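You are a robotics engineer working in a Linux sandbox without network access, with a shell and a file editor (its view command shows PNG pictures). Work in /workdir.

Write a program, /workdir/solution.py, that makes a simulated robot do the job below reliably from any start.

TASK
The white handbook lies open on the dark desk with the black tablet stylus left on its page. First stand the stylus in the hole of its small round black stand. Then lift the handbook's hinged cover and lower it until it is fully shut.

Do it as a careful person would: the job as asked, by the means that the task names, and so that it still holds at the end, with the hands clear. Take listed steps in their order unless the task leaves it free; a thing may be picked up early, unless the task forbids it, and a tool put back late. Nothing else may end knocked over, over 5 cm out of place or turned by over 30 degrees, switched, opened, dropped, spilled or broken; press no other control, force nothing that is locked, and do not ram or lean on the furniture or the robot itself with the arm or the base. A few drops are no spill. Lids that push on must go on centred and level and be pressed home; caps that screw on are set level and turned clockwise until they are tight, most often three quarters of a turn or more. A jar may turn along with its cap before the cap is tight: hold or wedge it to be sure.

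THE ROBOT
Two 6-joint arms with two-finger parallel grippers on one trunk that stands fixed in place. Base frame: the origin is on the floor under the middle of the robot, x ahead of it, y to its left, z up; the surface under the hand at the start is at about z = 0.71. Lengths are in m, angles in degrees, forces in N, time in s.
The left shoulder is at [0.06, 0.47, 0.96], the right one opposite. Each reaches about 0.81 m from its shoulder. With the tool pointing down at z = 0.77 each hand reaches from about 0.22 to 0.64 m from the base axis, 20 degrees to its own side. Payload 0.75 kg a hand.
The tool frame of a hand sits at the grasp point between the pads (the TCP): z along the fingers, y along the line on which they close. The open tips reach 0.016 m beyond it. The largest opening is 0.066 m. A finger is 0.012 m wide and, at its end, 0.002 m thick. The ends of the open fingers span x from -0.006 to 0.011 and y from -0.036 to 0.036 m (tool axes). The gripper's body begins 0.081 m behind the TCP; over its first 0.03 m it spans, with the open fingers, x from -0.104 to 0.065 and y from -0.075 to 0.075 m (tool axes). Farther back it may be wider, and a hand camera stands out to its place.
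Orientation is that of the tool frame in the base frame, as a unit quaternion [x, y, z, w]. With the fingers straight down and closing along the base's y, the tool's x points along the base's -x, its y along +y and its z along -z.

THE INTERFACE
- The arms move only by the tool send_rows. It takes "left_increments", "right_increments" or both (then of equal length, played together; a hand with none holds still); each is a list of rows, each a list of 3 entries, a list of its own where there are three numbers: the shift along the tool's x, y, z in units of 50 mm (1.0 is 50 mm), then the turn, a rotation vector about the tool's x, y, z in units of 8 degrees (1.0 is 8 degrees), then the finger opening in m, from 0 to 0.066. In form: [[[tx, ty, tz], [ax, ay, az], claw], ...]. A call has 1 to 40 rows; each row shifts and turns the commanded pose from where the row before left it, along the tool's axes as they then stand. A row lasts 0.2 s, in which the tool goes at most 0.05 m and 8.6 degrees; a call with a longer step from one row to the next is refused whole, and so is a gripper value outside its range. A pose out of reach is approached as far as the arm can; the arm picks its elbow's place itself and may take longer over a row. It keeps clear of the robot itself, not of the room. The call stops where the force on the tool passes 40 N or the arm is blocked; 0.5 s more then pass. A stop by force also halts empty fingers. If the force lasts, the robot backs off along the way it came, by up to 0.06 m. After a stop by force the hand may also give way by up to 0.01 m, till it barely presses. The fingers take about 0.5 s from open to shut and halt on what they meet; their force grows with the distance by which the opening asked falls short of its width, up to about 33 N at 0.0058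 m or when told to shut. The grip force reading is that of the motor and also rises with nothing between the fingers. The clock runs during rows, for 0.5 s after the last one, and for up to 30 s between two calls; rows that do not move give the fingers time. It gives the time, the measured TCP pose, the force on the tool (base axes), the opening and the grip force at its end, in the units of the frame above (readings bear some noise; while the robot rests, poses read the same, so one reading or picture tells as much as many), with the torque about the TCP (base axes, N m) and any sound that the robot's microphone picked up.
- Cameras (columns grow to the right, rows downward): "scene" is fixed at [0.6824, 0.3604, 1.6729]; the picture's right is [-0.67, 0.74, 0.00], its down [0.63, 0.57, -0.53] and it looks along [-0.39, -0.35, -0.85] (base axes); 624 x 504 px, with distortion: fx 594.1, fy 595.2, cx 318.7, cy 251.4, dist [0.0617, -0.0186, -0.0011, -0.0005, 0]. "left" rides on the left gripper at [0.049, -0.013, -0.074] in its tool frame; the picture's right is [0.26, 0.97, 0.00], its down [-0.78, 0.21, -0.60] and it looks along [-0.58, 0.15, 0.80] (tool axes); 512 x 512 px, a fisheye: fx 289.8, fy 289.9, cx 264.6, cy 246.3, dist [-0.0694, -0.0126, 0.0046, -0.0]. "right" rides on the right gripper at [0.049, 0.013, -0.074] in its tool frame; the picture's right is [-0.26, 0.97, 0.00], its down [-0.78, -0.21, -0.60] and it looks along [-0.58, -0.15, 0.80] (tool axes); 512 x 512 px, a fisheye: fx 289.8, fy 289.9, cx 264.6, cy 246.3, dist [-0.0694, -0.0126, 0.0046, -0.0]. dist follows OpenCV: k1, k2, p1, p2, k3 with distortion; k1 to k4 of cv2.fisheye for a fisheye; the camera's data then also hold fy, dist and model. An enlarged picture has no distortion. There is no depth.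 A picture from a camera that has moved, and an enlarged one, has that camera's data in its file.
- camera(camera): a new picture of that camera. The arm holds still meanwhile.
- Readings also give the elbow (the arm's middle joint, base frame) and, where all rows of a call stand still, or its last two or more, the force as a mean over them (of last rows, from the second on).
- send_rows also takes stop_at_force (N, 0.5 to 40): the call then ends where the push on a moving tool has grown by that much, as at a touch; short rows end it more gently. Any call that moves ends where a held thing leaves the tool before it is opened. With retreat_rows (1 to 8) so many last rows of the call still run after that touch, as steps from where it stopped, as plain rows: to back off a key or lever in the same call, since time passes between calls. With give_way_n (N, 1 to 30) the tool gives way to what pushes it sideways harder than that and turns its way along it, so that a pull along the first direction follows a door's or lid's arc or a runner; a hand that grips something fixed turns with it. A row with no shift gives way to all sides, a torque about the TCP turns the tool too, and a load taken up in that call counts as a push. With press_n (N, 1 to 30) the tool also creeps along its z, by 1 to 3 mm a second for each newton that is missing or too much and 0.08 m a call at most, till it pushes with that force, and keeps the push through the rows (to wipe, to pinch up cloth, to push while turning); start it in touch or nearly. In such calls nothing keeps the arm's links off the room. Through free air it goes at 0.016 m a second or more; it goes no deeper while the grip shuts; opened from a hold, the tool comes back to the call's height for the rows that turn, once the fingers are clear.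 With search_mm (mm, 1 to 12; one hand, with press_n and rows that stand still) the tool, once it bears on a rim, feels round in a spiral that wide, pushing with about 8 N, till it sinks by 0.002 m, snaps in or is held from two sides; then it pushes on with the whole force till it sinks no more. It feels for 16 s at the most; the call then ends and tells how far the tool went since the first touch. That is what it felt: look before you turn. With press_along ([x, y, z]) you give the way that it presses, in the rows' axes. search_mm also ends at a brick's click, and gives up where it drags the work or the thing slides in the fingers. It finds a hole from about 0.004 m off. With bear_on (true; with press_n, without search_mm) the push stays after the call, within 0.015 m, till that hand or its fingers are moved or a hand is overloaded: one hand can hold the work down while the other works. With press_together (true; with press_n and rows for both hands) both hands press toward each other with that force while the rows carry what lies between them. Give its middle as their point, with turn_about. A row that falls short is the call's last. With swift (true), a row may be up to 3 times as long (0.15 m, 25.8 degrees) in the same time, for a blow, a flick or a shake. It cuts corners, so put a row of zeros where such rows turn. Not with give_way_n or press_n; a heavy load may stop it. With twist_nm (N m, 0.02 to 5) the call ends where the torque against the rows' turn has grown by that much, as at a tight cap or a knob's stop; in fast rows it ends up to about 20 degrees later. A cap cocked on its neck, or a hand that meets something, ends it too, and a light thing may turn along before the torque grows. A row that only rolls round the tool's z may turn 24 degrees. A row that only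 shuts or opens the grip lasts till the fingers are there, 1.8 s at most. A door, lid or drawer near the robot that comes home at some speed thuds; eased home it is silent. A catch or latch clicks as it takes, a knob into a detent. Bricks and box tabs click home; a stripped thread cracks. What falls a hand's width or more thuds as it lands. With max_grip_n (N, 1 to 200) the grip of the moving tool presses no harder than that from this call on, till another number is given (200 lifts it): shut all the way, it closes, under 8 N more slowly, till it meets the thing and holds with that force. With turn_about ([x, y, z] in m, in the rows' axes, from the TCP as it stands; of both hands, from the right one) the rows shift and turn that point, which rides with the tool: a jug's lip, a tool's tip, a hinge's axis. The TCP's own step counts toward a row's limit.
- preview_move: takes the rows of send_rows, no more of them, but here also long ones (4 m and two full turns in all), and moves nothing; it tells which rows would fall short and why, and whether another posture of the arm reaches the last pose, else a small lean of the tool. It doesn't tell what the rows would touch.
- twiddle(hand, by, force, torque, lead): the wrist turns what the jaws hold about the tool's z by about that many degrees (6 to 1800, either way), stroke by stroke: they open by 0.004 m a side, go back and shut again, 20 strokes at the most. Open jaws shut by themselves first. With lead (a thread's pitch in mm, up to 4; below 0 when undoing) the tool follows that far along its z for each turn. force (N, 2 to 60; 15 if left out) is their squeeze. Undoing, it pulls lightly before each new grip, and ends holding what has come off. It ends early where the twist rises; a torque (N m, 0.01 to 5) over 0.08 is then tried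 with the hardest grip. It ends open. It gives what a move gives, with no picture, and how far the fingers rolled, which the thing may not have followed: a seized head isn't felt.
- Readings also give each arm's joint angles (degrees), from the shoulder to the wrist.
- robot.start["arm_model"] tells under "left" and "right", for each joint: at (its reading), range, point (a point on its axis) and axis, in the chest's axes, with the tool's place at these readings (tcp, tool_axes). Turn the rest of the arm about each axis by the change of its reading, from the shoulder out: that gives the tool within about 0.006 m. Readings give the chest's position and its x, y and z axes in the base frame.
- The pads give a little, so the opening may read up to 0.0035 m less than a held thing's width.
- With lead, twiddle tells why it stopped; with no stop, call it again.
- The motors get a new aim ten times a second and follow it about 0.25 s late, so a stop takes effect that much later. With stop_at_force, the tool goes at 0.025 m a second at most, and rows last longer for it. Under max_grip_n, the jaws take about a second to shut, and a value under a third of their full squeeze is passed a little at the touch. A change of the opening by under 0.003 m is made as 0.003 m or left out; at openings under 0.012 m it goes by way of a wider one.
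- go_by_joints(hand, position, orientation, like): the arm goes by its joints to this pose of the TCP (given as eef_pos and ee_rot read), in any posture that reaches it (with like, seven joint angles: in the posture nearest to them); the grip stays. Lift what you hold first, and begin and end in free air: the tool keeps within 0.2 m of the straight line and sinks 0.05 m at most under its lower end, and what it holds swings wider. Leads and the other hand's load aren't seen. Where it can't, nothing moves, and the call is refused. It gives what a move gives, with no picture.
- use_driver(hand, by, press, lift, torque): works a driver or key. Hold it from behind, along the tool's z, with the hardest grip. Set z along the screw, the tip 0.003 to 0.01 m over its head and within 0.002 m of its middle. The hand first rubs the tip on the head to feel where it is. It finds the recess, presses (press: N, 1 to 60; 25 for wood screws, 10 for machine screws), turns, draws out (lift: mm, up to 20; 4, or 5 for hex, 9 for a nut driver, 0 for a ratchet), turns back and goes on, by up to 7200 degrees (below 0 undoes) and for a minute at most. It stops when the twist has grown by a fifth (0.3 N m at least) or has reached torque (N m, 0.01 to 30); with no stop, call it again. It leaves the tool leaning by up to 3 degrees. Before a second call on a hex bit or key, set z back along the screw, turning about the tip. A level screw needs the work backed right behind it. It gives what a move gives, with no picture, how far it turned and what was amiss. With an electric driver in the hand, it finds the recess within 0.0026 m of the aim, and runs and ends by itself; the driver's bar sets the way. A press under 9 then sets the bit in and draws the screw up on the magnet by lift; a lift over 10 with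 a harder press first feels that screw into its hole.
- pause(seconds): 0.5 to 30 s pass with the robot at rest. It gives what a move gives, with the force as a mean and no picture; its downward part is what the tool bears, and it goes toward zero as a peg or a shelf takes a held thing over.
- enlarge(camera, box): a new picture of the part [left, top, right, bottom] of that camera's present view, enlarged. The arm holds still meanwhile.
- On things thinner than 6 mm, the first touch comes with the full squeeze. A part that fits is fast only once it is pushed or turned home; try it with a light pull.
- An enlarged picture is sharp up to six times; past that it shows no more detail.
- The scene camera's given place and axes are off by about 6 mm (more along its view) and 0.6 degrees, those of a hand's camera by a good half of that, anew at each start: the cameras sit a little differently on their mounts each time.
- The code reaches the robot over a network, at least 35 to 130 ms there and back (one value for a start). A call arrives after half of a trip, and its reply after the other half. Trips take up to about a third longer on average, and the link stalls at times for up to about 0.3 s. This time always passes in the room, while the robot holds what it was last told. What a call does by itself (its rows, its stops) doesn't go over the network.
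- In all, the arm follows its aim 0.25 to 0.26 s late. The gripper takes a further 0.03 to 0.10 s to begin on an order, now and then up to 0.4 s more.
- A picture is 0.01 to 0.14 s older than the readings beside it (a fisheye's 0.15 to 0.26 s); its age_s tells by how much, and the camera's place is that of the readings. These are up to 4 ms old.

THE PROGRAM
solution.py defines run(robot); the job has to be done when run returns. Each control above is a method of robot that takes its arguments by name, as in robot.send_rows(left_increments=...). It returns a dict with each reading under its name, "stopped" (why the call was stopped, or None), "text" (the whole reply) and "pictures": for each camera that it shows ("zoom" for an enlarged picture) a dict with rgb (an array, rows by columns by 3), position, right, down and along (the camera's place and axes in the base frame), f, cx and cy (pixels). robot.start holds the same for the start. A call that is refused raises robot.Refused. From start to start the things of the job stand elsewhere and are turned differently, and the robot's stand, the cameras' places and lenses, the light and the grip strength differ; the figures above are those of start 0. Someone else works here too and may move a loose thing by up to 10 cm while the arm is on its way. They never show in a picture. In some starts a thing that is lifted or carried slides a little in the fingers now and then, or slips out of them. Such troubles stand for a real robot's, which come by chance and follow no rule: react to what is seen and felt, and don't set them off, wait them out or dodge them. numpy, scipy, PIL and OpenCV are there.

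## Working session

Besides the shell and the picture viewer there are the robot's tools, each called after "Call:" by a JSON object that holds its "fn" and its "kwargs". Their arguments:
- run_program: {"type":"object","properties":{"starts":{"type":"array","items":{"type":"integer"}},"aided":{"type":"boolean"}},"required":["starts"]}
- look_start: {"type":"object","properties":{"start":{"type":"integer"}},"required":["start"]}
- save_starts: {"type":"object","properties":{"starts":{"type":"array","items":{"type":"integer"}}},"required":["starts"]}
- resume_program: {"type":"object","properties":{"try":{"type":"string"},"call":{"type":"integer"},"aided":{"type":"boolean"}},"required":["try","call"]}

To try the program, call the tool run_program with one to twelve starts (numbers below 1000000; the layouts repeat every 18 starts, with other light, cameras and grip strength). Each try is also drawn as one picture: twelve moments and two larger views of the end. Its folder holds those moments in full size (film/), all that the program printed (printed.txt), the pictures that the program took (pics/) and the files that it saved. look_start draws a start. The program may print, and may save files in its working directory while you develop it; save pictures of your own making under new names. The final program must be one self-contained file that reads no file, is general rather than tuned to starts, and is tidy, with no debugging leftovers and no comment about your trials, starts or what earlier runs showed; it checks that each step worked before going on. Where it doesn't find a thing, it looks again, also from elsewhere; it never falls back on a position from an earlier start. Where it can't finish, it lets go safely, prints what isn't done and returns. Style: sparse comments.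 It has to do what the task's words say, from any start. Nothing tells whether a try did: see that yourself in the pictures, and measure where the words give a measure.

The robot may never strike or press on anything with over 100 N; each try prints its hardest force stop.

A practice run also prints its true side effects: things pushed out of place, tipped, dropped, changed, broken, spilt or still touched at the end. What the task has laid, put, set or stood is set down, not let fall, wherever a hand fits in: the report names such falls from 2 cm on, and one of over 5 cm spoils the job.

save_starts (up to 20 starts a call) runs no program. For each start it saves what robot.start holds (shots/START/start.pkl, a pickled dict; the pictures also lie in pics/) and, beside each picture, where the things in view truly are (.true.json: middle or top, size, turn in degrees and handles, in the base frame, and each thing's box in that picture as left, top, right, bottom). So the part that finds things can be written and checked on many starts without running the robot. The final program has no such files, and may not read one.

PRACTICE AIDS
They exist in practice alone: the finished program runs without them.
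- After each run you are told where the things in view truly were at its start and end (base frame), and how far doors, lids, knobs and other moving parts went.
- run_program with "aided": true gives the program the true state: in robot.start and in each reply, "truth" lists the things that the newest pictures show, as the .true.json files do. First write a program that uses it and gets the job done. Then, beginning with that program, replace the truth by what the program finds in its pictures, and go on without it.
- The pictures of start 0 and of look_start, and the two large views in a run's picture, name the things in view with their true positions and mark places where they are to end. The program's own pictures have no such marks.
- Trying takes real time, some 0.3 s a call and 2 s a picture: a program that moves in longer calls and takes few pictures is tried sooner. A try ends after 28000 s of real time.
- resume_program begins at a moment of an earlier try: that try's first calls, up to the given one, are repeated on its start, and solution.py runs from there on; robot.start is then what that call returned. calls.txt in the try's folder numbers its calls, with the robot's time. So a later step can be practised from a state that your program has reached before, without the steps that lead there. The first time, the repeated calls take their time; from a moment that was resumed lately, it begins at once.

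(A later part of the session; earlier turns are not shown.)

View /workdir/runs/025_start103/film.png

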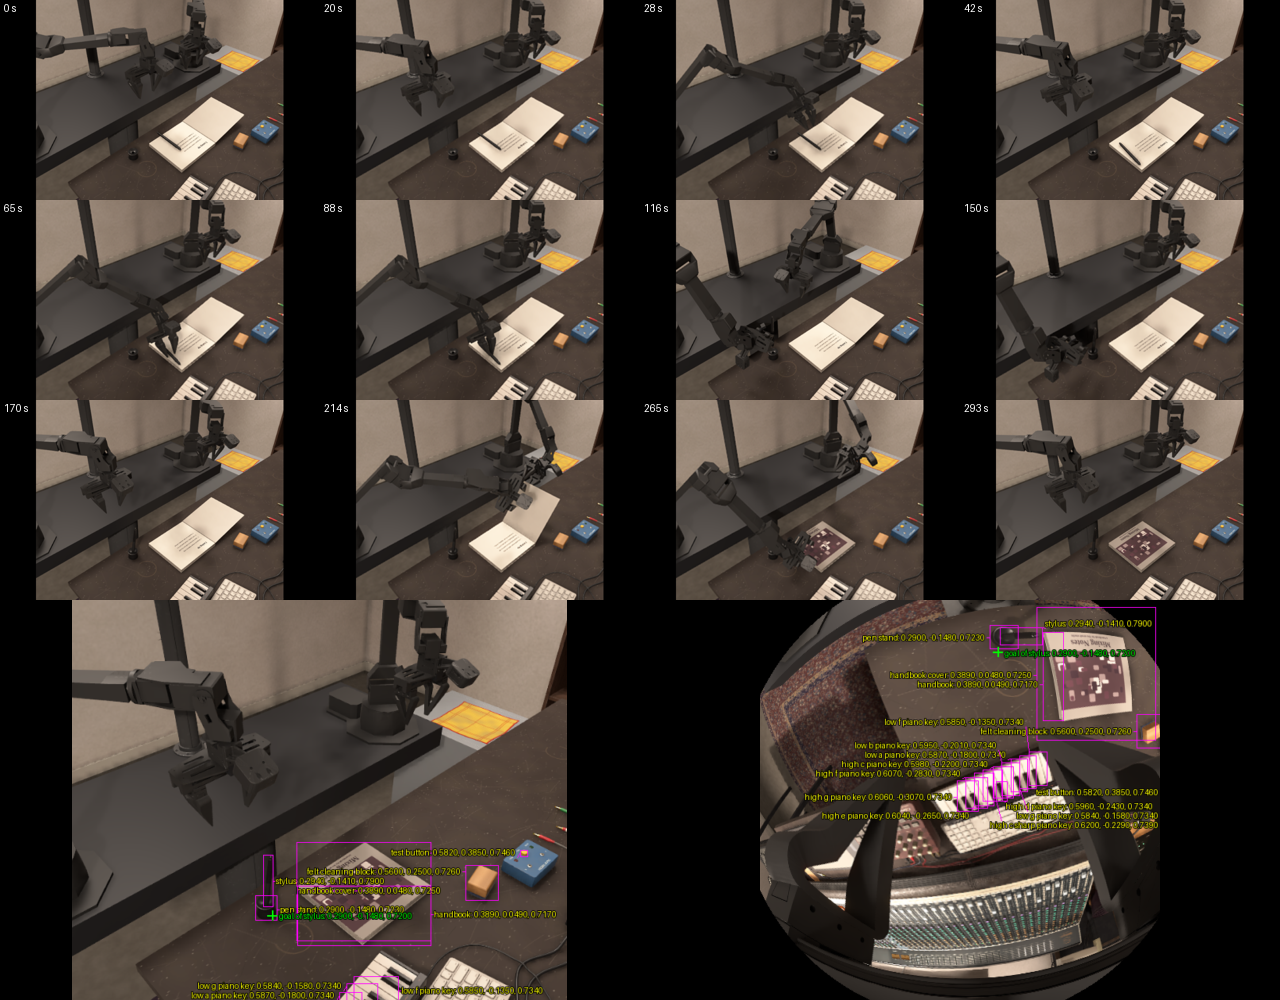

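Call:
{"fn": "run_program", "kwargs": {"starts": [109,110,111,112,113,114,115,116,117,118,119,120], "aided": false}}

```text
start 109: the program ran to its end; ended at 256 s after 184 calls; force stops 0; side effects: none; picture: runs/026_start109/film.png
truly, at the start (base frame, m): stylus middle [0.394, 0.013, 0.73], turned -90.0 degrees; pen stand middle [0.307, -0.194, 0.723], turned -151.0 degrees; handbook cover middle [0.44, 0.269, 0.744], turned to 170.0 degrees (shut 0.0, open 170.0); handbook middle [0.44, 0.05, 0.717], turned -90.0 degrees; low d piano key middle [0.625, -0.095, 0.734], turned to -0.0 degrees (shut 0.0, open 4.0); low c piano key middle [0.626, -0.072, 0.734], turned to -0.0 degrees (shut 0.0, open 4.0); low e piano key middle [0.633, -0.117, 0.734], turned to -0.0 degrees (shut 0.0, open 4.0); low f piano key middle [0.635, -0.135, 0.734], turned to -0.0 degrees (shut 0.0, open 4.0); low g piano key middle [0.634, -0.158, 0.734], turned to -0.0 degrees (shut 0.0, open 4.0); low c sharp piano key middle [0.648, -0.081, 0.739], turned to -0.0 degrees (shut 0.0, open 4.0); low d sharp piano key middle [0.651, -0.102, 0.739], turned to -0.0 degrees (shut 0.0, open 4.0); low a piano key middle [0.637, -0.18, 0.734], turned to -0.0 degrees (shut 0.0, open 4.0); low f sharp piano key middle [0.657, -0.144, 0.739], turned to -0.0 degrees (shut 0.0, open 4.0); low b piano key middle [0.645, -0.201, 0.734], turned to -0.0 degrees (shut 0.0, open 4.0)
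truly, at the end (base frame, m): stylus middle [0.305, -0.198, 0.79], turned -167.0 degrees; pen stand middle [0.305, -0.194, 0.723], turned -151.0 degrees; handbook cover middle [0.44, 0.049, 0.725], turned to -0.0 degrees (shut 0.0, open 170.0); handbook middle [0.44, 0.05, 0.717], turned -90.0 degrees; felt cleaning block middle [0.61, 0.25, 0.726], turned -78.0 degrees; test button middle [0.632, 0.385, 0.746], slid to -0.0 (shut 0.0, open 0.002)
truly, parts that move: handbook cover turns from 0 (shut) to 170 (open) degrees: 170 at the start, -0 to 170 on the way, -0 at the end; low d piano key turns from 0 (shut) to 4 (open) degrees: -0 at the start, -0 to -0 on the way, -0 at the end; low c piano key turns from 0 (shut) to 4 (open) degrees: -0 at the start, -0 to -0 on the way, -0 at the end; low e piano key turns from 0 (shut) to 4 (open) degrees: -0 at the start, -0 to -0 on the way, -0 at the end; low f piano key turns from 0 (shut) to 4 (open) degrees: -0 at the start, -0 to -0 on the way, -0 at the end; low g piano key turns from 0 (shut) to 4 (open) degrees: -0 at the start, -0 to -0 on the way, -0 at the end; low c sharp piano key turns from 0 (shut) to 4 (open) degrees: -0 at the start, -0 to -0 on the way, -0 at the end; low d sharp piano key turns from 0 (shut) to 4 (open) degrees: -0 at the start, -0 to -0 on the way, -0 at the end
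NOTE 220.9 heard thud

start 110: the program ran to its end; ended at 258 s after 195 calls; force stops 0; side effects: none; picture: runs/026_start110/film.png
truly, at the start (base frame, m): stylus middle [0.344, -0.038, 0.73], turned -90.0 degrees; pen stand middle [0.49, -0.245, 0.723], turned -159.0 degrees; handbook cover middle [0.39, 0.219, 0.744], turned to 170.0 degrees (shut 0.0, open 170.0); handbook middle [0.39, 0.0, 0.717], turned -90.0 degrees; low d piano key middle [0.575, -0.145, 0.734], turned to -0.0 degrees (shut 0.0, open 4.0); low c piano key middle [0.576, -0.122, 0.734], turned to -0.0 degrees (shut 0.0, open 4.0); low e piano key middle [0.583, -0.167, 0.734], turned to -0.0 degrees (shut 0.0, open 4.0); low f piano key middle [0.585, -0.185, 0.734], turned to -0.0 degrees (shut 0.0, open 4.0); low g piano key middle [0.584, -0.208, 0.734], turned to -0.0 degrees (shut 0.0, open 4.0); low c sharp piano key middle [0.598, -0.131, 0.739], turned to -0.0 degrees (shut 0.0, open 4.0); low d sharp piano key middle [0.601, -0.152, 0.739], turned to -0.0 degrees (shut 0.0, open 4.0); low a piano key middle [0.587, -0.23, 0.734], turned to -0.0 degrees (shut 0.0, open 4.0); low f sharp piano key middle [0.607, -0.194, 0.739], turned to -0.0 degrees (shut 0.0, open 4.0); low g sharp piano key middle [0.61, -0.215, 0.739], turned to -0.0 degrees (shut 0.0, open 4.0); low b piano key middle [0.595, -0.252, 0.734], turned to -0.0 degrees (shut 0.0, open 4.0); low a sharp piano key middle [0.613, -0.237, 0.739], turned to -0.0 degrees (shut 0.0, open 4.0)
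truly, at the end (base frame, m): stylus middle [0.489, -0.252, 0.79], turned -161.0 degrees; pen stand middle [0.491, -0.245, 0.723], turned -161.0 degrees; handbook cover middle [0.39, -0.001, 0.725], turned to -0.0 degrees (shut 0.0, open 170.0); felt cleaning block middle [0.56, 0.2, 0.726], turned -78.0 degrees; test button middle [0.582, 0.335, 0.746], slid to -0.0 (shut 0.0, open 0.002); low g piano key middle [0.584, -0.208, 0.734], turned to -0.0 degrees (shut 0.0, open 4.0); handbook middle [0.39, 0.0, 0.717], turned -90.0 degrees; low a piano key middle [0.587, -0.23, 0.734], turned to -0.0 degrees (shut 0.0, open 4.0); low f piano key middle [0.585, -0.185, 0.734], turned to -0.0 degrees (shut 0.0, open 4.0); low e piano key middle [0.583, -0.167, 0.734], turned to -0.0 degrees (shut 0.0, open 4.0); low b piano key middle [0.595, -0.252, 0.734], turned to -0.0 degrees (shut 0.0, open 4.0); low d piano key middle [0.575, -0.145, 0.734], turned to -0.0 degrees (shut 0.0, open 4.0); high c piano key middle [0.598, -0.27, 0.734], turned to -0.0 degrees (shut 0.0, open 4.0); cord tester middle [0.6, 0.335, 0.726], turned -90.0 degrees; high d piano key middle [0.596, -0.293, 0.734], turned to -0.0 degrees (shut 0.0, open 4.0); low c piano key middle [0.576, -0.122, 0.734], turned to -0.0 degrees (shut 0.0, open 4.0)
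truly, parts that move: handbook cover turns from 0 (shut) to 170 (open) degrees: 170 at the start, -0 to 170 on the way, -0 at the end; low d piano key turns from 0 (shut) to 4 (open) degrees: -0 at the start, -0 to -0 on the way, -0 at the end; low c piano key turns from 0 (shut) to 4 (open) degrees: -0 at the start, -0 to -0 on the way, -0 at the end; low e piano key turns from 0 (shut) to 4 (open) degrees: -0 at the start, -0 to -0 on the way, -0 at the end; low f piano key turns from 0 (shut) to 4 (open) degrees: -0 at the start, -0 to -0 on the way, -0 at the end; low g piano key turns from 0 (shut) to 4 (open) degrees: -0 at the start, -0 to -0 on the way, -0 at the end; low c sharp piano key turns from 0 (shut) to 4 (open) degrees: -0 at the start, -0 to -0 on the way, -0 at the end; low d sharp piano key turns from 0 (shut) to 4 (open) degrees: -0 at the start, -0 to -0 on the way, -0 at the end
NOTE 217.8 heard thud

start 111: the program ran to its end; ended at 247 s after 190 calls; force stops 0; side effects: none; picture: runs/026_start111/film.png
truly, at the start (base frame, m): stylus middle [0.294, -0.038, 0.73], turned -90.0 degrees; pen stand middle [0.371, -0.263, 0.723], turned -116.0 degrees; handbook cover middle [0.34, 0.219, 0.744], turned to 170.0 degrees (shut 0.0, open 170.0); handbook middle [0.34, 0.0, 0.717], turned -90.0 degrees; low d piano key middle [0.525, -0.145, 0.734], turned to -0.0 degrees (shut 0.0, open 4.0); low c piano key middle [0.526, -0.122, 0.734], turned to -0.0 degrees (shut 0.0, open 4.0); low e piano key middle [0.533, -0.167, 0.734], turned to -0.0 degrees (shut 0.0, open 4.0); low c sharp piano key middle [0.548, -0.131, 0.739], turned to -0.0 degrees (shut 0.0, open 4.0); low f piano key middle [0.535, -0.185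, 0.734], turned to -0.0 degrees (shut 0.0, open 4.0); felt cleaning block middle [0.51, 0.2, 0.726], turned -78.0 degrees; low d sharp piano key middle [0.551, -0.152, 0.739], turned to -0.0 degrees (shut 0.0, open 4.0); low g piano key middle [0.534, -0.208, 0.734], turned to -0.0 degrees (shut 0.0, open 4.0); low a piano key middle [0.537, -0.23, 0.734], turned to -0.0 degrees (shut 0.0, open 4.0); low f sharp piano key middle [0.557, -0.194, 0.739], turned to -0.0 degrees (shut 0.0, open 4.0); low g sharp piano key middle [0.56, -0.215, 0.739], turned to -0.0 degrees (shut 0.0, open 4.0); low b piano key middle [0.545, -0.252, 0.734], turned to -0.0 degrees (shut 0.0, open 4.0)
truly, at the end (base frame, m): stylus middle [0.37, -0.26, 0.79], turned -170.0 degrees; pen stand middle [0.372, -0.262, 0.723], turned -116.0 degrees; handbook cover middle [0.34, 0.0, 0.725], turned to -0.0 degrees (shut 0.0, open 170.0); test button middle [0.532, 0.335, 0.746], slid to -0.0 (shut 0.0, open 0.002); felt cleaning block middle [0.51, 0.2, 0.726], turned -78.0 degrees; low a piano key middle [0.537, -0.23, 0.734], turned to -0.0 degrees (shut 0.0, open 4.0); low g piano key middle [0.534, -0.208, 0.734], turned to -0.0 degrees (shut 0.0, open 4.0); low b piano key middle [0.545, -0.252, 0.734], turned to -0.0 degrees (shut 0.0, open 4.0); low f piano key middle [0.535, -0.185, 0.734], turned to -0.0 degrees (shut 0.0, open 4.0); high c piano key middle [0.548, -0.27, 0.734], turned to -0.0 degrees (shut 0.0, open 4.0); high d piano key middle [0.546, -0.293, 0.734], turned to -0.0 degrees (shut 0.0, open 4.0); low e piano key middle [0.533, -0.167, 0.734], turned to -0.0 degrees (shut 0.0, open 4.0); low d piano key middle [0.525, -0.145, 0.734], turned to -0.0 degrees (shut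 0.0, open 4.0); cord tester middle [0.55, 0.335, 0.726], turned -90.0 degrees; low g sharp piano key middle [0.56, -0.215, 0.739], turned to -0.0 degrees (shut 0.0, open 4.0); low a sharp piano key middle [0.563, -0.237, 0.739], turned to -0.0 degrees (shut 0.0, open 4.0)
truly, parts that move: handbook cover turns from 0 (shut) to 170 (open) degrees: 170 at the start, -0 to 170 on the way, -0 at the end; low d piano key turns from 0 (shut) to 4 (open) degrees: -0 at the start, -0 to -0 on the way, -0 at the end; low c piano key turns from 0 (shut) to 4 (open) degrees: -0 at the start, -0 to -0 on the way, -0 at the end; low e piano key turns from 0 (shut) to 4 (open) degrees: -0 at the start, -0 to -0 on the way, -0 at the end; low c sharp piano key turns from 0 (shut) to 4 (open) degrees: -0 at the start, -0 to -0 on the way, -0 at the end; low f piano key turns from 0 (shut) to 4 (open) degrees: -0 at the start, -0 to -0 on the way, -0 at the end; low d sharp piano key turns from 0 (shut) to 4 (open) degrees: -0 at the start, -0 to -0 on the way, -0 at the end; low g piano key turns from 0 (shut) to 4 (open) degrees: -0 at the start, -0 to -0 on the way, -0 at the end
NOTE 220.1 heard thud

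start 112: the program ran to its end; ended at 226 s after 172 calls; force stops 0; side effects: none; picture: runs/026_start112/film.png
truly, at the start (base frame, m): stylus middle [0.344, 0.012, 0.73], turned -90.0 degrees; pen stand middle [0.435, -0.194, 0.723], turned -57.0 degrees; handbook cover middle [0.39, 0.269, 0.744], turned to 170.0 degrees (shut 0.0, open 170.0); handbook middle [0.39, 0.05, 0.717], turned -90.0 degrees; felt cleaning block middle [0.56, 0.25, 0.726], turned -78.0 degrees; low d piano key middle [0.575, -0.095, 0.734], turned to -0.0 degrees (shut 0.0, open 4.0); low c piano key middle [0.576, -0.072, 0.734], turned to -0.0 degrees (shut 0.0, open 4.0); low e piano key middle [0.583, -0.117, 0.734], turned to -0.0 degrees (shut 0.0, open 4.0); low f piano key middle [0.585, -0.135, 0.734], turned to -0.0 degrees (shut 0.0, open 4.0); low g piano key middle [0.584, -0.158, 0.734], turned to -0.0 degrees (shut 0.0, open 4.0); low c sharp piano key middle [0.598, -0.081, 0.739], turned to -0.0 degrees (shut 0.0, open 4.0); low d sharp piano key middle [0.601, -0.102, 0.739], turned to -0.0 degrees (shut 0.0, open 4.0); low a piano key middle [0.587, -0.18, 0.734], turned to -0.0 degrees (shut 0.0, open 4.0); test button middle [0.582, 0.385, 0.746], slid to -0.0 (shut 0.0, open 0.002); low f sharp piano key middle [0.607, -0.144, 0.739], turned to -0.0 degrees (shut 0.0, open 4.0); low g sharp piano key middle [0.61, -0.165, 0.739], turned to -0.0 degrees (shut 0.0, open 4.0)
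truly, at the end (base frame, m): stylus middle [0.438, -0.201, 0.79], turned -171.0 degrees; pen stand middle [0.437, -0.195, 0.723], turned -58.0 degrees; handbook cover middle [0.39, 0.05, 0.725], turned to -0.0 degrees (shut 0.0, open 170.0); handbook middle [0.39, 0.051, 0.717], turned -90.0 degrees; felt cleaning block middle [0.56, 0.25, 0.726], turned -78.0 degrees; test button middle [0.582, 0.385, 0.746], slid to -0.0 (shut 0.0, open 0.002); low a piano key middle [0.587, -0.18, 0.734], turned to -0.0 degrees (shut 0.0, open 4.0); low g piano key middle [0.584, -0.158, 0.734], turned to -0.0 degrees (shut 0.0, open 4.0); high d piano key middle [0.596, -0.243, 0.734], turned to -0.0 degrees (shut 0.0, open 4.0); low b piano key middle [0.595, -0.202, 0.734], turned to -0.0 degrees (shut 0.0, open 4.0); high c piano key middle [0.598, -0.22, 0.734], turned to -0.0 degrees (shut 0.0, open 4.0); low f piano key middle [0.585, -0.135, 0.734], turned to -0.0 degrees (shut 0.0, open 4.0); high e piano key middle [0.604, -0.265, 0.734], turned to -0.0 degrees (shut 0.0, open 4.0); low e piano key middle [0.583, -0.117, 0.734], turned to -0.0 degrees (shut 0.0, open 4.0); low d piano key middle [0.575, -0.095, 0.734], turned to -0.0 degrees (shut 0.0, open 4.0); high f piano key middle [0.607, -0.283, 0.734], turned to -0.0 degrees (shut 0.0, open 4.0)
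truly, parts that move: handbook cover turns from 0 (shut) to 170 (open) degrees: 170 at the start, -0 to 170 on the way, -0 at the end; low d piano key turns from 0 (shut) to 4 (open) degrees: -0 at the start, -0 to -0 on the way, -0 at the end; low c piano key turns from 0 (shut) to 4 (open) degrees: -0 at the start, -0 to -0 on the way, -0 at the end; low e piano key turns from 0 (shut) to 4 (open) degrees: -0 at the start, -0 to -0 on the way, -0 at the end; low f piano key turns from 0 (shut) to 4 (open) degrees: -0 at the start, -0 to -0 on the way, -0 at the end; low g piano key turns from 0 (shut) to 4 (open) degrees: -0 at the start, -0 to -0 on the way, -0 at the end; low c sharp piano key turns from 0 (shut) to 4 (open) degrees: -0 at the start, -0 to -0 on the way, -0 at the end; low d sharp piano key turns from 0 (shut) to 4 (open) degrees: -0 at the start, -0 to -0 on the way, -0 at the end
NOTE 195.2 heard thud

start 113: the program ran to its end; ended at 247 s after 189 calls; force stops 0; side effects: none; picture: runs/026_start113/film.png
truly, at the start (base frame, m): stylus middle [0.344, -0.037, 0.73], turned -90.0 degrees; pen stand middle [0.466, -0.202, 0.723], turned -152.0 degrees; handbook cover middle [0.39, 0.219, 0.744], turned to 170.0 degrees (shut 0.0, open 170.0); handbook middle [0.39, 0.0, 0.717], turned -90.0 degrees; felt cleaning block middle [0.56, 0.2, 0.726], turned -78.0 degrees
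truly, at the end (base frame, m): stylus middle [0.466, -0.206, 0.79], turned -169.0 degrees; pen stand middle [0.465, -0.2, 0.723], turned -151.0 degrees; handbook cover middle [0.39, -0.001, 0.725], turned to -0.0 degrees (shut 0.0, open 170.0); felt cleaning block middle [0.56, 0.2, 0.726], turned -78.0 degrees; test button middle [0.582, 0.335, 0.746], slid to -0.0 (shut 0.0, open 0.002); low a piano key middle [0.587, -0.23, 0.734], turned to -0.0 degrees (shut 0.0, open 4.0); low g piano key middle [0.584, -0.208, 0.734], turned to -0.0 degrees (shut 0.0, open 4.0); low b piano key middle [0.595, -0.251, 0.734], turned to -0.0 degrees (shut 0.0, open 4.0); low f piano key middle [0.585, -0.185, 0.734], turned to -0.0 degrees (shut 0.0, open 4.0); high c piano key middle [0.598, -0.27, 0.734], turned to -0.0 degrees (shut 0.0, open 4.0); high d piano key middle [0.596, -0.293, 0.734], turned to -0.0 degrees (shut 0.0, open 4.0); low e piano key middle [0.583, -0.167, 0.734], turned to -0.0 degrees (shut 0.0, open 4.0); low d piano key middle [0.575, -0.145, 0.734], turned to -0.0 degrees (shut 0.0, open 4.0); handbook middle [0.39, 0.0, 0.717], turned -90.0 degrees; low g sharp piano key middle [0.61, -0.215, 0.739], turned to -0.0 degrees (shut 0.0, open 4.0); low a sharp piano key middle [0.614, -0.236, 0.739], turned to -0.0 degrees (shut 0.0, open 4.0)
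truly, parts that move: handbook cover turns from 0 (shut) to 170 (open) degrees: 170 at the start, -0 to 170 on the way, -0 at the end; test button slides from 0 (shut) to 2 (open) mm: -0 at the start, -0 to -0 on the way, -0 at the end; ctrl key slides from 0 (shut) to 2 (open) mm: -0 at the start, -0 to -0 on the way, -0 at the end; low c piano key turns from 0 (shut) to 4 (open) degrees: -0 at the start, -0 to -0 on the way, -0 at the end; shift key slides from 0 (shut) to 2 (open) mm: -0 at the start, -0 to -0 on the way, -0 at the end; caps key slides from 0 (shut) to 2 (open) mm: -0 at the start, -0 to -0 on the way, -0 at the end; low d piano key turns from 0 (shut) to 4 (open) degrees: -0 at the start, -0 to -0 on the way, -0 at the end; low c sharp piano key turns from 0 (shut) to 4 (open) degrees: -0 at the start, -0 to -0 on the way, -0 at the end

start 114: the program ran to its end; ended at 237 s after 171 calls; force stops 0; side effects: none; picture: runs/026_start114/film.png
truly, at the start (base frame, m): stylus middle [0.344, -0.038, 0.73], turned -90.0 degrees; pen stand middle [0.398, -0.293, 0.723], turned 10.0 degrees; handbook cover middle [0.39, 0.219, 0.744], turned to 170.0 degrees (shut 0.0, open 170.0); handbook middle [0.39, 0.0, 0.717], turned -90.0 degrees; low d piano key middle [0.575, -0.145, 0.734], turned to -0.0 degrees (shut 0.0, open 4.0); low c piano key middle [0.576, -0.122, 0.734], turned to -0.0 degrees (shut 0.0, open 4.0)
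truly, at the end (base frame, m): stylus middle [0.394, -0.299, 0.79], turned -169.0 degrees; pen stand middle [0.398, -0.293, 0.723], turned 11.0 degrees; handbook cover middle [0.39, -0.001, 0.725], turned to -0.0 degrees (shut 0.0, open 170.0); felt cleaning block middle [0.56, 0.2, 0.726], turned -78.0 degrees; test button middle [0.582, 0.335, 0.746], slid to -0.0 (shut 0.0, open 0.002); handbook middle [0.39, 0.0, 0.717], turned -90.0 degrees; low g piano key middle [0.584, -0.208, 0.734], turned to -0.0 degrees (shut 0.0, open 4.0); low a piano key middle [0.587, -0.23, 0.734], turned to -0.0 degrees (shut 0.0, open 4.0); low f piano key middle [0.585, -0.185, 0.734], turned to -0.0 degrees (shut 0.0, open 4.0); low b piano key middle [0.595, -0.252, 0.734], turned to -0.0 degrees (shut 0.0, open 4.0); low e piano key middle [0.583, -0.167, 0.734], turned to -0.0 degrees (shut 0.0, open 4.0); low d piano key middle [0.575, -0.145, 0.734], turned to -0.0 degrees (shut 0.0, open 4.0); high c piano key middle [0.598, -0.27, 0.734], turned to -0.0 degrees (shut 0.0, open 4.0); high d piano key middle [0.596, -0.293, 0.734], turned to -0.0 degrees (shut 0.0, open 4.0); cord tester middle [0.6, 0.335, 0.726], turned -90.0 degrees; low g sharp piano key middle [0.61, -0.215, 0.739], turned to -0.0 degrees (shut 0.0, open 4.0)
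truly, parts that move: handbook cover turns from 0 (shut) to 170 (open) degrees: 170 at the start, -0 to 170 on the way, -0 at the end; low d piano key turns from 0 (shut) to 4 (open) degrees: -0 at the start, -0 to -0 on the way, -0 at the end; low c piano key turns from 0 (shut) to 4 (open) degrees: -0 at the start, -0 to -0 on the way, -0 at the end; test button slides from 0 (shut) to 2 (open) mm: -0 at the start, -0 to -0 on the way, -0 at the end; ctrl key slides from 0 (shut) to 2 (open) mm: -0 at the start, -0 to -0 on the way, -0 at the end; fn key slides from 0 (shut) to 2 (open) mm: -0 at the start, -0 to -0 on the way, -0 at the end; shift key slides from 0 (shut) to 2 (open) mm: -0 at the start, -0 to -0 on the way, -0 at the end; caps key slides from 0 (shut) to 2 (open) mm: -0 at the start, -0 to -0 on the way, -0 at the end
NOTE 206.5 heard thud

start 115: the program ran to its end; ended at 239 s after 182 calls; force stops 0; side effects: none; picture: runs/026_start115/film.png
truly, at the start (base frame, m): stylus middle [0.294, -0.038, 0.73], turned -90.0 degrees; pen stand middle [0.241, -0.258, 0.723], turned 82.0 degrees; handbook cover middle [0.34, 0.219, 0.744], turned to 170.0 degrees (shut 0.0, open 170.0); handbook middle [0.34, 0.0, 0.717], turned -90.0 degrees; low d piano key middle [0.525, -0.145, 0.734], turned to -0.0 degrees (shut 0.0, open 4.0); low c piano key middle [0.526, -0.122, 0.734], turned to -0.0 degrees (shut 0.0, open 4.0); low e piano key middle [0.533, -0.167, 0.734], turned to -0.0 degrees (shut 0.0, open 4.0); low f piano key middle [0.535, -0.185, 0.734], turned to -0.0 degrees (shut 0.0, open 4.0); low g piano key middle [0.534, -0.208, 0.734], turned to -0.0 degrees (shut 0.0, open 4.0); low c sharp piano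 key middle [0.548, -0.131, 0.739], turned to -0.0 degrees (shut 0.0, open 4.0); low d sharp piano key middle [0.551, -0.152, 0.739], turned to -0.0 degrees (shut 0.0, open 4.0); low a piano key middle [0.537, -0.23, 0.734], turned to -0.0 degrees (shut 0.0, open 4.0); low f sharp piano key middle [0.557, -0.194, 0.739], turned to -0.0 degrees (shut 0.0, open 4.0); low g sharp piano key middle [0.56, -0.215, 0.739], turned to -0.0 degrees (shut 0.0, open 4.0); low b piano key middle [0.545, -0.252, 0.734], turned to -0.0 degrees (shut 0.0, open 4.0); low a sharp piano key middle [0.563, -0.237, 0.739], turned to -0.0 degrees (shut 0.0, open 4.0)
truly, at the end (base frame, m): stylus middle [0.243, -0.258, 0.79], turned -154.0 degrees; pen stand middle [0.241, -0.257, 0.723], turned 82.0 degrees; handbook cover middle [0.34, 0.0, 0.733], turned to 3.8 degrees (shut 0.0, open 170.0); felt cleaning block middle [0.51, 0.2, 0.726], turned -78.0 degrees; test button middle [0.532, 0.335, 0.746], slid to -0.0 (shut 0.0, open 0.002); low g piano key middle [0.534, -0.208, 0.734], turned to -0.0 degrees (shut 0.0, open 4.0); low a piano key middle [0.537, -0.23, 0.734], turned to -0.0 degrees (shut 0.0, open 4.0); low f piano key middle [0.535, -0.185, 0.734], turned to -0.0 degrees (shut 0.0, open 4.0); low b piano key middle [0.545, -0.252, 0.734], turned to -0.0 degrees (shut 0.0, open 4.0); low e piano key middle [0.533, -0.167, 0.734], turned to -0.0 degrees (shut 0.0, open 4.0); high c piano key middle [0.548, -0.27, 0.734], turned to -0.0 degrees (shut 0.0, open 4.0); low d piano key middle [0.525, -0.145, 0.734], turned to -0.0 degrees (shut 0.0, open 4.0); high d piano key middle [0.546, -0.293, 0.734], turned to -0.0 degrees (shut 0.0, open 4.0); low g sharp piano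 key middle [0.56, -0.215, 0.739], turned to -0.0 degrees (shut 0.0, open 4.0); low f sharp piano key middle [0.557, -0.194, 0.739], turned to -0.0 degrees (shut 0.0, open 4.0); low a sharp piano key middle [0.563, -0.237, 0.739], turned to -0.0 degrees (shut 0.0, open 4.0)
truly, parts that move: handbook cover turns from 0 (shut) to 170 (open) degrees: 170 at the start, 3.8 to 170 on the way, 3.8 at the end; low d piano key turns from 0 (shut) to 4 (open) degrees: -0 at the start, -0 to -0 on the way, -0 at the end; low c piano key turns from 0 (shut) to 4 (open) degrees: -0 at the start, -0 to -0 on the way, -0 at the end; low e piano key turns from 0 (shut) to 4 (open) degrees: -0 at the start, -0 to -0 on the way, -0 at the end; low f piano key turns from 0 (shut) to 4 (open) degrees: -0 at the start, -0 to -0 on the way, -0 at the end; low g piano key turns from 0 (shut) to 4 (open) degrees: -0 at the start, -0 to -0 on the way, -0 at the end; low c sharp piano key turns from 0 (shut) to 4 (open) degrees: -0 at the start, -0 to -0 on the way, -0 at the end; low d sharp piano key turns from 0 (shut) to 4 (open) degrees: -0 at the start, -0 to -0 on the way, -0 at the end

start 116: the program ran to its end; ended at 232 s after 176 calls; force stops 0; side effects: none; picture: runs/026_start116/film.png
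truly, at the start (base frame, m): stylus middle [0.344, -0.038, 0.73], turned -90.0 degrees; pen stand middle [0.428, -0.183, 0.723], turned 30.0 degrees; handbook cover middle [0.39, 0.219, 0.744], turned to 170.0 degrees (shut 0.0, open 170.0); handbook middle [0.39, 0.0, 0.717], turned -90.0 degrees; felt cleaning block middle [0.56, 0.2, 0.726], turned -78.0 degrees; test button middle [0.582, 0.335, 0.746], slid to -0.0 (shut 0.0, open 0.002)
truly, at the end (base frame, m): stylus middle [0.422, -0.187, 0.79], turned -175.0 degrees; pen stand middle [0.427, -0.184, 0.723], turned 30.0 degrees; handbook cover middle [0.39, -0.001, 0.725], turned to -0.0 degrees (shut 0.0, open 170.0); felt cleaning block middle [0.56, 0.2, 0.726], turned -78.0 degrees; test button middle [0.582, 0.335, 0.746], slid to -0.0 (shut 0.0, open 0.002); low g piano key middle [0.584, -0.208, 0.734], turned to -0.0 degrees (shut 0.0, open 4.0); handbook middle [0.39, 0.0, 0.717], turned -90.0 degrees; low a piano key middle [0.587, -0.23, 0.734], turned to -0.0 degrees (shut 0.0, open 4.0); low d piano key middle [0.575, -0.145, 0.734], turned to -0.0 degrees (shut 0.0, open 4.0); low f piano key middle [0.585, -0.185, 0.734], turned to -0.0 degrees (shut 0.0, open 4.0); low e piano key middle [0.583, -0.167, 0.734], turned to -0.0 degrees (shut 0.0, open 4.0); cord tester middle [0.6, 0.335, 0.726], turned -90.0 degrees; low b piano key middle [0.595, -0.252, 0.734], turned to -0.0 degrees (shut 0.0, open 4.0); low c piano key middle [0.576, -0.122, 0.734], turned to -0.0 degrees (shut 0.0, open 4.0); high c piano key middle [0.598, -0.27, 0.734], turned to -0.0 degrees (shut 0.0, open 4.0); high d piano key middle [0.596, -0.293, 0.734], turned to -0.0 degrees (shut 0.0, open 4.0)
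truly, parts that move: handbook cover turns from 0 (shut) to 170 (open) degrees: 170 at the start, -0 to 170 on the way, -0 at the end; test button slides from 0 (shut) to 2 (open) mm: -0 at the start, -0 to -0 on the way, -0 at the end; ctrl key slides from 0 (shut) to 2 (open) mm: -0 at the start, -0 to -0 on the way, -0 at the end; low c piano key turns from 0 (shut) to 4 (open) degrees: -0 at the start, -0 to -0 on the way, -0 at the end; fn key slides from 0 (shut) to 2 (open) mm: -0 at the start, -0 to -0 on the way, -0 at the end; shift key slides from 0 (shut) to 2 (open) mm: -0 at the start, -0 to -0 on the way, -0 at the end; caps key slides from 0 (shut) to 2 (open) mm: -0 at the start, -0 to -0 on the way, -0 at the end; low d piano key turns from 0 (shut) to 4 (open) degrees: -0 at the start, -0 to -0 on the way, -0 at the end
NOTE 199.7 heard thud

start 117: the program ran to its end; ended at 236 s after 185 calls; force stops 0; side effects: none; picture: runs/026_start117/film.png
truly, at the start (base frame, m): stylus middle [0.294, -0.038, 0.73], turned -90.0 degrees; pen stand middle [0.243, -0.171, 0.723], turned -89.0 degrees; handbook cover middle [0.34, 0.219, 0.744], turned to 170.0 degrees (shut 0.0, open 170.0); felt cleaning block middle [0.51, 0.2, 0.726], turned -78.0 degrees; test button middle [0.532, 0.335, 0.746], slid to -0.0 (shut 0.0, open 0.002); cord tester middle [0.55, 0.335, 0.726], turned -90.0 degrees; handbook middle [0.34, 0.0, 0.717], turned -90.0 degrees; plain spare plug middle [0.529, 0.458, 0.714], turned -82.0 degrees; low c piano key middle [0.526, -0.122, 0.734], turned to -0.0 degrees (shut 0.0, open 4.0); low d piano key middle [0.525, -0.145, 0.734], turned to -0.0 degrees (shut 0.0, open 4.0)
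truly, at the end (base frame, m): stylus middle [0.245, -0.176, 0.79], turned -131.0 degrees; pen stand middle [0.242, -0.17, 0.723], turned -89.0 degrees; handbook cover middle [0.34, -0.001, 0.725], turned to -0.0 degrees (shut 0.0, open 170.0); test button middle [0.532, 0.335, 0.746], slid to -0.0 (shut 0.0, open 0.002); felt cleaning block middle [0.51, 0.2, 0.726], turned -78.0 degrees; low a piano key middle [0.537, -0.23, 0.734], turned to -0.0 degrees (shut 0.0, open 4.0); low g piano key middle [0.534, -0.208, 0.734], turned to -0.0 degrees (shut 0.0, open 4.0); low b piano key middle [0.545, -0.252, 0.734], turned to -0.0 degrees (shut 0.0, open 4.0); low f piano key middle [0.535, -0.185, 0.734], turned to -0.0 degrees (shut 0.0, open 4.0); high c piano key middle [0.548, -0.27, 0.734], turned to -0.0 degrees (shut 0.0, open 4.0); high d piano key middle [0.546, -0.293, 0.734], turned to -0.0 degrees (shut 0.0, open 4.0); low e piano key middle [0.533, -0.167, 0.734], turned to -0.0 degrees (shut 0.0, open 4.0); low d piano key middle [0.525, -0.145, 0.734], turned to -0.0 degrees (shut 0.0, open 4.0); low g sharp piano key middle [0.56, -0.215, 0.739], turned to -0.0 degrees (shut 0.0, open 4.0); low a sharp piano key middle [0.563, -0.237, 0.739], turned to -0.0 degrees (shut 0.0, open 4.0); low f sharp piano key middle [0.557, -0.194, 0.739], turned to -0.0 degrees (shut 0.0, open 4.0)
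truly, parts that move: handbook cover turns from 0 (shut) to 170 (open) degrees: 170 at the start, -0 to 170 on the way, -0 at the end; test button slides from 0 (shut) to 2 (open) mm: -0 at the start, -0 to -0 on the way, -0 at the end; low c piano key turns from 0 (shut) to 4 (open) degrees: -0 at the start, -0 to -0 on the way, -0 at the end; low d piano key turns from 0 (shut) to 4 (open) degrees: -0 at the start, -0 to -0 on the way, -0 at the end; ctrl key slides from 0 (shut) to 2 (open) mm: -0 at the start, -0 to -0 on the way, -0 at the end; fn key slides from 0 (shut) to 2 (open) mm: -0 at the start, -0 to -0 on the way, -0 at the end; shift key slides from 0 (shut) to 2 (open) mm: -0 at the start, -0 to -0 on the way, -0 at the end; caps key slides from 0 (shut) to 2 (open) mm: -0 at the start, -0 to -0 on the way, -0 at the end

start 118: the program ran to its end; ended at 233 s after 174 calls; force stops 0; side effects: none; picture: runs/026_start118/film.png
truly, at the start (base frame, m): stylus middle [0.294, 0.013, 0.73], turned -90.0 degrees; pen stand middle [0.416, -0.138, 0.723], turned -44.0 degrees; handbook cover middle [0.34, 0.269, 0.744], turned to 170.0 degrees (shut 0.0, open 170.0); handbook middle [0.34, 0.05, 0.717], turned -90.0 degrees; felt cleaning block middle [0.51, 0.25, 0.726], turned -78.0 degrees; test button middle [0.532, 0.385, 0.746], slid to -0.0 (shut 0.0, open 0.002); low c piano key middle [0.526, -0.072, 0.734], turned to -0.0 degrees (shut 0.0, open 4.0); low d piano key middle [0.525, -0.095, 0.734], turned to -0.0 degrees (shut 0.0, open 4.0); low e piano key middle [0.533, -0.117, 0.734], turned to -0.0 degrees (shut 0.0, open 4.0); cord tester middle [0.55, 0.385, 0.726], turned -90.0 degrees; low c sharp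 piano key middle [0.548, -0.081, 0.739], turned to -0.0 degrees (shut 0.0, open 4.0); low f piano key middle [0.535, -0.135, 0.734], turned to -0.0 degrees (shut 0.0, open 4.0); low d sharp piano key middle [0.551, -0.102, 0.739], turned to -0.0 degrees (shut 0.0, open 4.0); low g piano key middle [0.534, -0.158, 0.734], turned to -0.0 degrees (shut 0.0, open 4.0); low f sharp piano key middle [0.557, -0.144, 0.739], turned to -0.0 degrees (shut 0.0, open 4.0); low a piano key middle [0.537, -0.18, 0.734], turned to -0.0 degrees (shut 0.0, open 4.0)
truly, at the end (base frame, m): stylus middle [0.417, -0.144, 0.79], turned 178.0 degrees; pen stand middle [0.415, -0.137, 0.723], turned -43.0 degrees; handbook cover middle [0.34, 0.049, 0.725], turned to -0.0 degrees (shut 0.0, open 170.0); felt cleaning block middle [0.51, 0.25, 0.726], turned -78.0 degrees; handbook middle [0.34, 0.05, 0.717], turned -90.0 degrees; test button middle [0.532, 0.385, 0.746], slid to -0.0 (shut 0.0, open 0.002); high d piano key middle [0.546, -0.243, 0.734], turned to -0.0 degrees (shut 0.0, open 4.0); high c piano key middle [0.548, -0.22, 0.734], turned to -0.0 degrees (shut 0.0, open 4.0); low a piano key middle [0.537, -0.18, 0.734], turned to -0.0 degrees (shut 0.0, open 4.0); low b piano key middle [0.545, -0.201, 0.734], turned to -0.0 degrees (shut 0.0, open 4.0); high e piano key middle [0.554, -0.265, 0.734], turned to -0.0 degrees (shut 0.0, open 4.0); low g piano key middle [0.534, -0.158, 0.734], turned to -0.0 degrees (shut 0.0, open 4.0); high f piano key middle [0.557, -0.283, 0.734], turned to -0.0 degrees (shut 0.0, open 4.0); high g piano key middle [0.556, -0.307, 0.734], turned to -0.0 degrees (shut 0.0, open 4.0); high c sharp piano key middle [0.57, -0.229, 0.739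], turned to -0.0 degrees (shut 0.0, open 4.0); high d sharp piano key middle [0.573, -0.25, 0.739], turned to -0.0 degrees (shut 0.0, open 4.0)
truly, parts that move: handbook cover turns from 0 (shut) to 170 (open) degrees: 170 at the start, -0 to 170 on the way, -0 at the end; test button slides from 0 (shut) to 2 (open) mm: -0 at the start, -0 to -0 on the way, -0 at the end; low c piano key turns from 0 (shut) to 4 (open) degrees: -0 at the start, -0 to -0 on the way, -0 at the end; low d piano key turns from 0 (shut) to 4 (open) degrees: -0 at the start, -0 to -0 on the way, -0 at the end; low e piano key turns from 0 (shut) to 4 (open) degrees: -0 at the start, -0 to -0 on the way, -0 at the end; low c sharp piano key turns from 0 (shut) to 4 (open) degrees: -0 at the start, -0 to -0 on the way, -0 at the end; low f piano key turns from 0 (shut) to 4 (open) degrees: -0 at the start, -0 to -0 on the way, -0 at the end; low d sharp piano key turns from 0 (shut) to 4 (open) degrees: -0 at the start, -0 to -0 on the way, -0 at the end
NOTE 201.0 heard thud

start 119: the program ran to its end; ended at 263 s after 196 calls; force stops 0; side effects: none; picture: runs/026_start119/film.png
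truly, at the start (base frame, m): stylus middle [0.344, -0.038, 0.73], turned -90.0 degrees; pen stand middle [0.489, -0.175, 0.723], turned -69.0 degrees; handbook cover middle [0.39, 0.219, 0.744], turned to 170.0 degrees (shut 0.0, open 170.0); handbook middle [0.39, 0.0, 0.717], turned -90.0 degrees
truly, at the end (base frame, m): stylus middle [0.489, -0.178, 0.79], turned -160.0 degrees; pen stand middle [0.489, -0.174, 0.723], turned -69.0 degrees; handbook cover middle [0.39, -0.001, 0.725], turned to -0.0 degrees (shut 0.0, open 170.0); felt cleaning block middle [0.56, 0.2, 0.726], turned -78.0 degrees; test button middle [0.582, 0.335, 0.746], slid to -0.0 (shut 0.0, open 0.002); low a piano key middle [0.587, -0.23, 0.734], turned to -0.0 degrees (shut 0.0, open 4.0); low g piano key middle [0.584, -0.208, 0.734], turned to -0.0 degrees (shut 0.0, open 4.0); handbook middle [0.39, 0.0, 0.717], turned -90.0 degrees; low b piano key middle [0.595, -0.252, 0.734], turned to -0.0 degrees (shut 0.0, open 4.0); high c piano key middle [0.598, -0.27, 0.734], turned to -0.0 degrees (shut 0.0, open 4.0); high d piano key middle [0.596, -0.293, 0.734], turned to -0.0 degrees (shut 0.0, open 4.0); low f piano key middle [0.585, -0.185, 0.734], turned to -0.0 degrees (shut 0.0, open 4.0); low e piano key middle [0.583, -0.167, 0.734], turned to -0.0 degrees (shut 0.0, open 4.0); low d piano key middle [0.575, -0.145, 0.734], turned to -0.0 degrees (shut 0.0, open 4.0); cord tester middle [0.6, 0.335, 0.726], turned -90.0 degrees; high e piano key middle [0.604, -0.315, 0.734], turned to -0.0 degrees (shut 0.0, open 4.0)
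truly, parts that move: handbook cover turns from 0 (shut) to 170 (open) degrees: 170 at the start, -0 to 170 on the way, -0 at the end; ctrl key slides from 0 (shut) to 2 (open) mm: -0 at the start, -0 to -0 on the way, -0 at the end; low c piano key turns from 0 (shut) to 4 (open) degrees: -0 at the start, -0 to -0 on the way, -0 at the end; fn key slides from 0 (shut) to 2 (open) mm: -0 at the start, -0 to -0 on the way, -0 at the end; shift key slides from 0 (shut) to 2 (open) mm: -0 at the start, -0 to -0 on the way, -0 at the end; caps key slides from 0 (shut) to 2 (open) mm: -0 at the start, -0 to -0 on the way, -0 at the end; low d piano key turns from 0 (shut) to 4 (open) degrees: -0 at the start, -0 to -0 on the way, -0 at the end; low c sharp piano key turns from 0 (shut) to 4 (open) degrees: -0 at the start, -0 to -0 on the way, -0 at the end

start 120: the program ran to its end; ended at 251 s after 179 calls; force stops 0; side effects: none; picture: runs/026_start120/film.png
truly, at the start (base frame, m): stylus middle [0.344, -0.038, 0.73], turned -90.0 degrees; pen stand middle [0.458, -0.342, 0.723], turned -170.0 degrees; handbook cover middle [0.39, 0.219, 0.744], turned to 170.0 degrees (shut 0.0, open 170.0); handbook middle [0.39, 0.0, 0.717], turned -90.0 degrees; low d piano key middle [0.575, -0.145, 0.734], turned to -0.0 degrees (shut 0.0, open 4.0); low c piano key middle [0.576, -0.122, 0.734], turned to -0.0 degrees (shut 0.0, open 4.0); low e piano key middle [0.583, -0.167, 0.734], turned to -0.0 degrees (shut 0.0, open 4.0); low g piano key middle [0.584, -0.208, 0.734], turned to -0.0 degrees (shut 0.0, open 4.0); low f piano key middle [0.585, -0.185, 0.734], turned to -0.0 degrees (shut 0.0, open 4.0); low a piano key middle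 [0.587, -0.23, 0.734], turned to -0.0 degrees (shut 0.0, open 4.0); low c sharp piano key middle [0.598, -0.131, 0.739], turned to -0.0 degrees (shut 0.0, open 4.0); low d sharp piano key middle [0.601, -0.152, 0.739], turned to -0.0 degrees (shut 0.0, open 4.0)
truly, at the end (base frame, m): stylus middle [0.461, -0.347, 0.79], turned -154.0 degrees; pen stand middle [0.459, -0.341, 0.723], turned -170.0 degrees; handbook cover middle [0.39, -0.001, 0.725], turned to -0.0 degrees (shut 0.0, open 170.0); felt cleaning block middle [0.56, 0.2, 0.726], turned -78.0 degrees; test button middle [0.582, 0.335, 0.746], slid to -0.0 (shut 0.0, open 0.002); low a piano key middle [0.587, -0.23, 0.734], turned to -0.0 degrees (shut 0.0, open 4.0); low g piano key middle [0.584, -0.208, 0.734], turned to -0.0 degrees (shut 0.0, open 4.0); low b piano key middle [0.595, -0.252, 0.734], turned to -0.0 degrees (shut 0.0, open 4.0); low f piano key middle [0.585, -0.185, 0.734], turned to -0.0 degrees (shut 0.0, open 4.0); high c piano key middle [0.598, -0.27, 0.734], turned to -0.0 degrees (shut 0.0, open 4.0); low e piano key middle [0.583, -0.167, 0.734], turned to -0.0 degrees (shut 0.0, open 4.0); high d piano key middle [0.596, -0.293, 0.734], turned to -0.0 degrees (shut 0.0, open 4.0); low d piano key middle [0.575, -0.145, 0.734], turned to -0.0 degrees (shut 0.0, open 4.0); low g sharp piano key middle [0.61, -0.215, 0.739], turned to -0.0 degrees (shut 0.0, open 4.0); low a sharp piano key middle [0.613, -0.237, 0.739], turned to -0.0 degrees (shut 0.0, open 4.0); low f sharp piano key middle [0.607, -0.194, 0.739], turned to -0.0 degrees (shut 0.0, open 4.0)
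truly, parts that move: handbook cover turns from 0 (shut) to 170 (open) degrees: 170 at the start, -0 to 170 on the way, -0 at the end; low d piano key turns from 0 (shut) to 4 (open) degrees: -0 at the start, -0 to -0 on the way, -0 at the end; low c piano key turns from 0 (shut) to 4 (open) degrees: -0 at the start, -0 to -0 on the way, -0 at the end; low e piano key turns from 0 (shut) to 4 (open) degrees: -0 at the start, -0 to -0 on the way, -0 at the end; low g piano key turns from 0 (shut) to 4 (open) degrees: -0 at the start, -0 to -0 on the way, -0 at the end; low f piano key turns from 0 (shut) to 4 (open) degrees: -0 at the start, -0 to -0 on the way, -0 at the end; low a piano key turns from 0 (shut) to 4 (open) degrees: -0 at the start, -0 to -0 on the way, -0 at the end; low c sharp piano key turns from 0 (shut) to 4 (open) degrees: -0 at the start, -0 to -0 on the way, -0 at the end
NOTE 215.8 heard thud
```

```bash
cd /workdir/runs/026_start115 && grep -a -n -E "^lower|^over|^lift|NOTE|^cover|STOPPED|cover plan|reach|drift" log.txt | tail -48 | cut -c1-150; ls film pics | tr '\n' ' ' | cut -c1-900
```

```text
65:cover 1.0 0.31 [10. 10. 10.] 0.0 t=120.1 
67:   cover plan -0.075 0.015 0.0
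77:lift 171 [-1.6  0.3  5.6] t=154.3 
78:lift 164 [-1.7 -1.2  2.1] t=155.8 
79:lift 157 [-0.5 -0.7 -0.8] t=157.4 
80:lift 150 [ 2.  -1.  -1.4] t=158.8 
81:lift 143 [ 0.8 -0.1 -0.2] t=161.1 
82:lift 136 [-1.8  0.3  0.6] t=162.5 
83:lift 129 [ 0.5 -0.9  0.8] t=163.8 
84:lift 122 [0.7 0.  1.2] t=165.2 
85:lift 115 [-1.3  0.3 -0.2] t=166.6 
86:lift 108 [ 0.3 -2.3 -0.6] t=168.1 
87:lift 101 [-2.2  1.7 -3.6] t=170.6 
88:lift 94 [ 2.2 -2.1  3.4] t=172.0 
89:lift 87 [-0.9 -0.8 -0.1] t=173.6 
90:cover 0.05 -0.12 [10.   7.1 10. ] 0.16 t=173.6 
91:over left 83 t=175.2 
92:over left 78 t=176.8 
93:over right 67 t=179.9 
94:over left 73 t=181.5 
95:lower 66 [-0.2  0.4 -1. ] t=184.4 
96:lower 59 [2.  0.3 0.2] t=186.0 
97:lower 52 [-0.6 -0.1 -1.7] t=187.4 
98:lower 45 [ 0.6  0.7 -0.9] t=188.9 
99:lower 38 [ 0.   0.3 -4.4] t=191.5 
100:lower 31 [-1.   1.3 -0.6] t=194.2 
101:lower 24 [ 0.8 -2.5  0.9] t=195.8 
102:lower 17 [-0.3  0.6 -0.8] t=197.4 
103:lower 10 [-1.2 -0.   1.2] t=198.9 
104:lower 6 [ 0.6 -0.3  0.8] t=200.7 
105:lower 3.5 [-0.5 -0.4 -0.8] t=202.1 
106:lower 2 [-0.7 -0.  -0.2] t=203.4 
107:lower 1 [ 0.1 -0.9 -0.2] t=204.8 
108:lower 0.4 [-0.   0.7  0.4] t=206.2 
109:   reach right 7 [0.4 0.6 1.5]
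110:lower 0.2 [0.4 0.6 1.5] t=213.8 
111:lower 0.2 [-0.5 -0.3 -0.4] t=216.3 
112:lower 0.4 [-0.  -1.2 -0.8] t=217.9 
113:cover -0.0 1.0 [ 9.8  9.2 10. ] 0.58 t=226.4 
film: 00_0s.png 01_19s.png 02_26s.png 03_45s.png 04_63s.png 05_87s.png 06_107s.png 07_120s.png 08_151s.png 09_174s.png 10_216s.png 11_239s.png  pics: 000_left.json 000_left.png 000_right.json 000_right.png 000_scene.json 000_scene.png 001_scene.json 001_scene.png 004_left.json 004_left.png 005_left.json 005_left.png 012_right.json 012_right.png 013_right.json 013_right.png 017_scene.json 017_scene.png 018_scene.json 018_scene.png 019_zoom.json 019_zoom.png 020_scene.json 020_scene.png 021_zoom.json 021_zoom.png 025_right.json 025_right.png 027_right.json 027_right.png 029_right.json 029_right.png 035_right.json 035_right.png 042_right.json 042_right.png 045_scene.json 045_scene.png 046_zoom.json 046_zoom.png 049_left.json 049_left.png 050_zoom.json 050_zoom.png 052_left.json 052_left.png 053_zoom.json 053_zoom.png 056_left.json 056_left.png 057_zoom.json 057_zoom.png 059_scene.json 059_s
```

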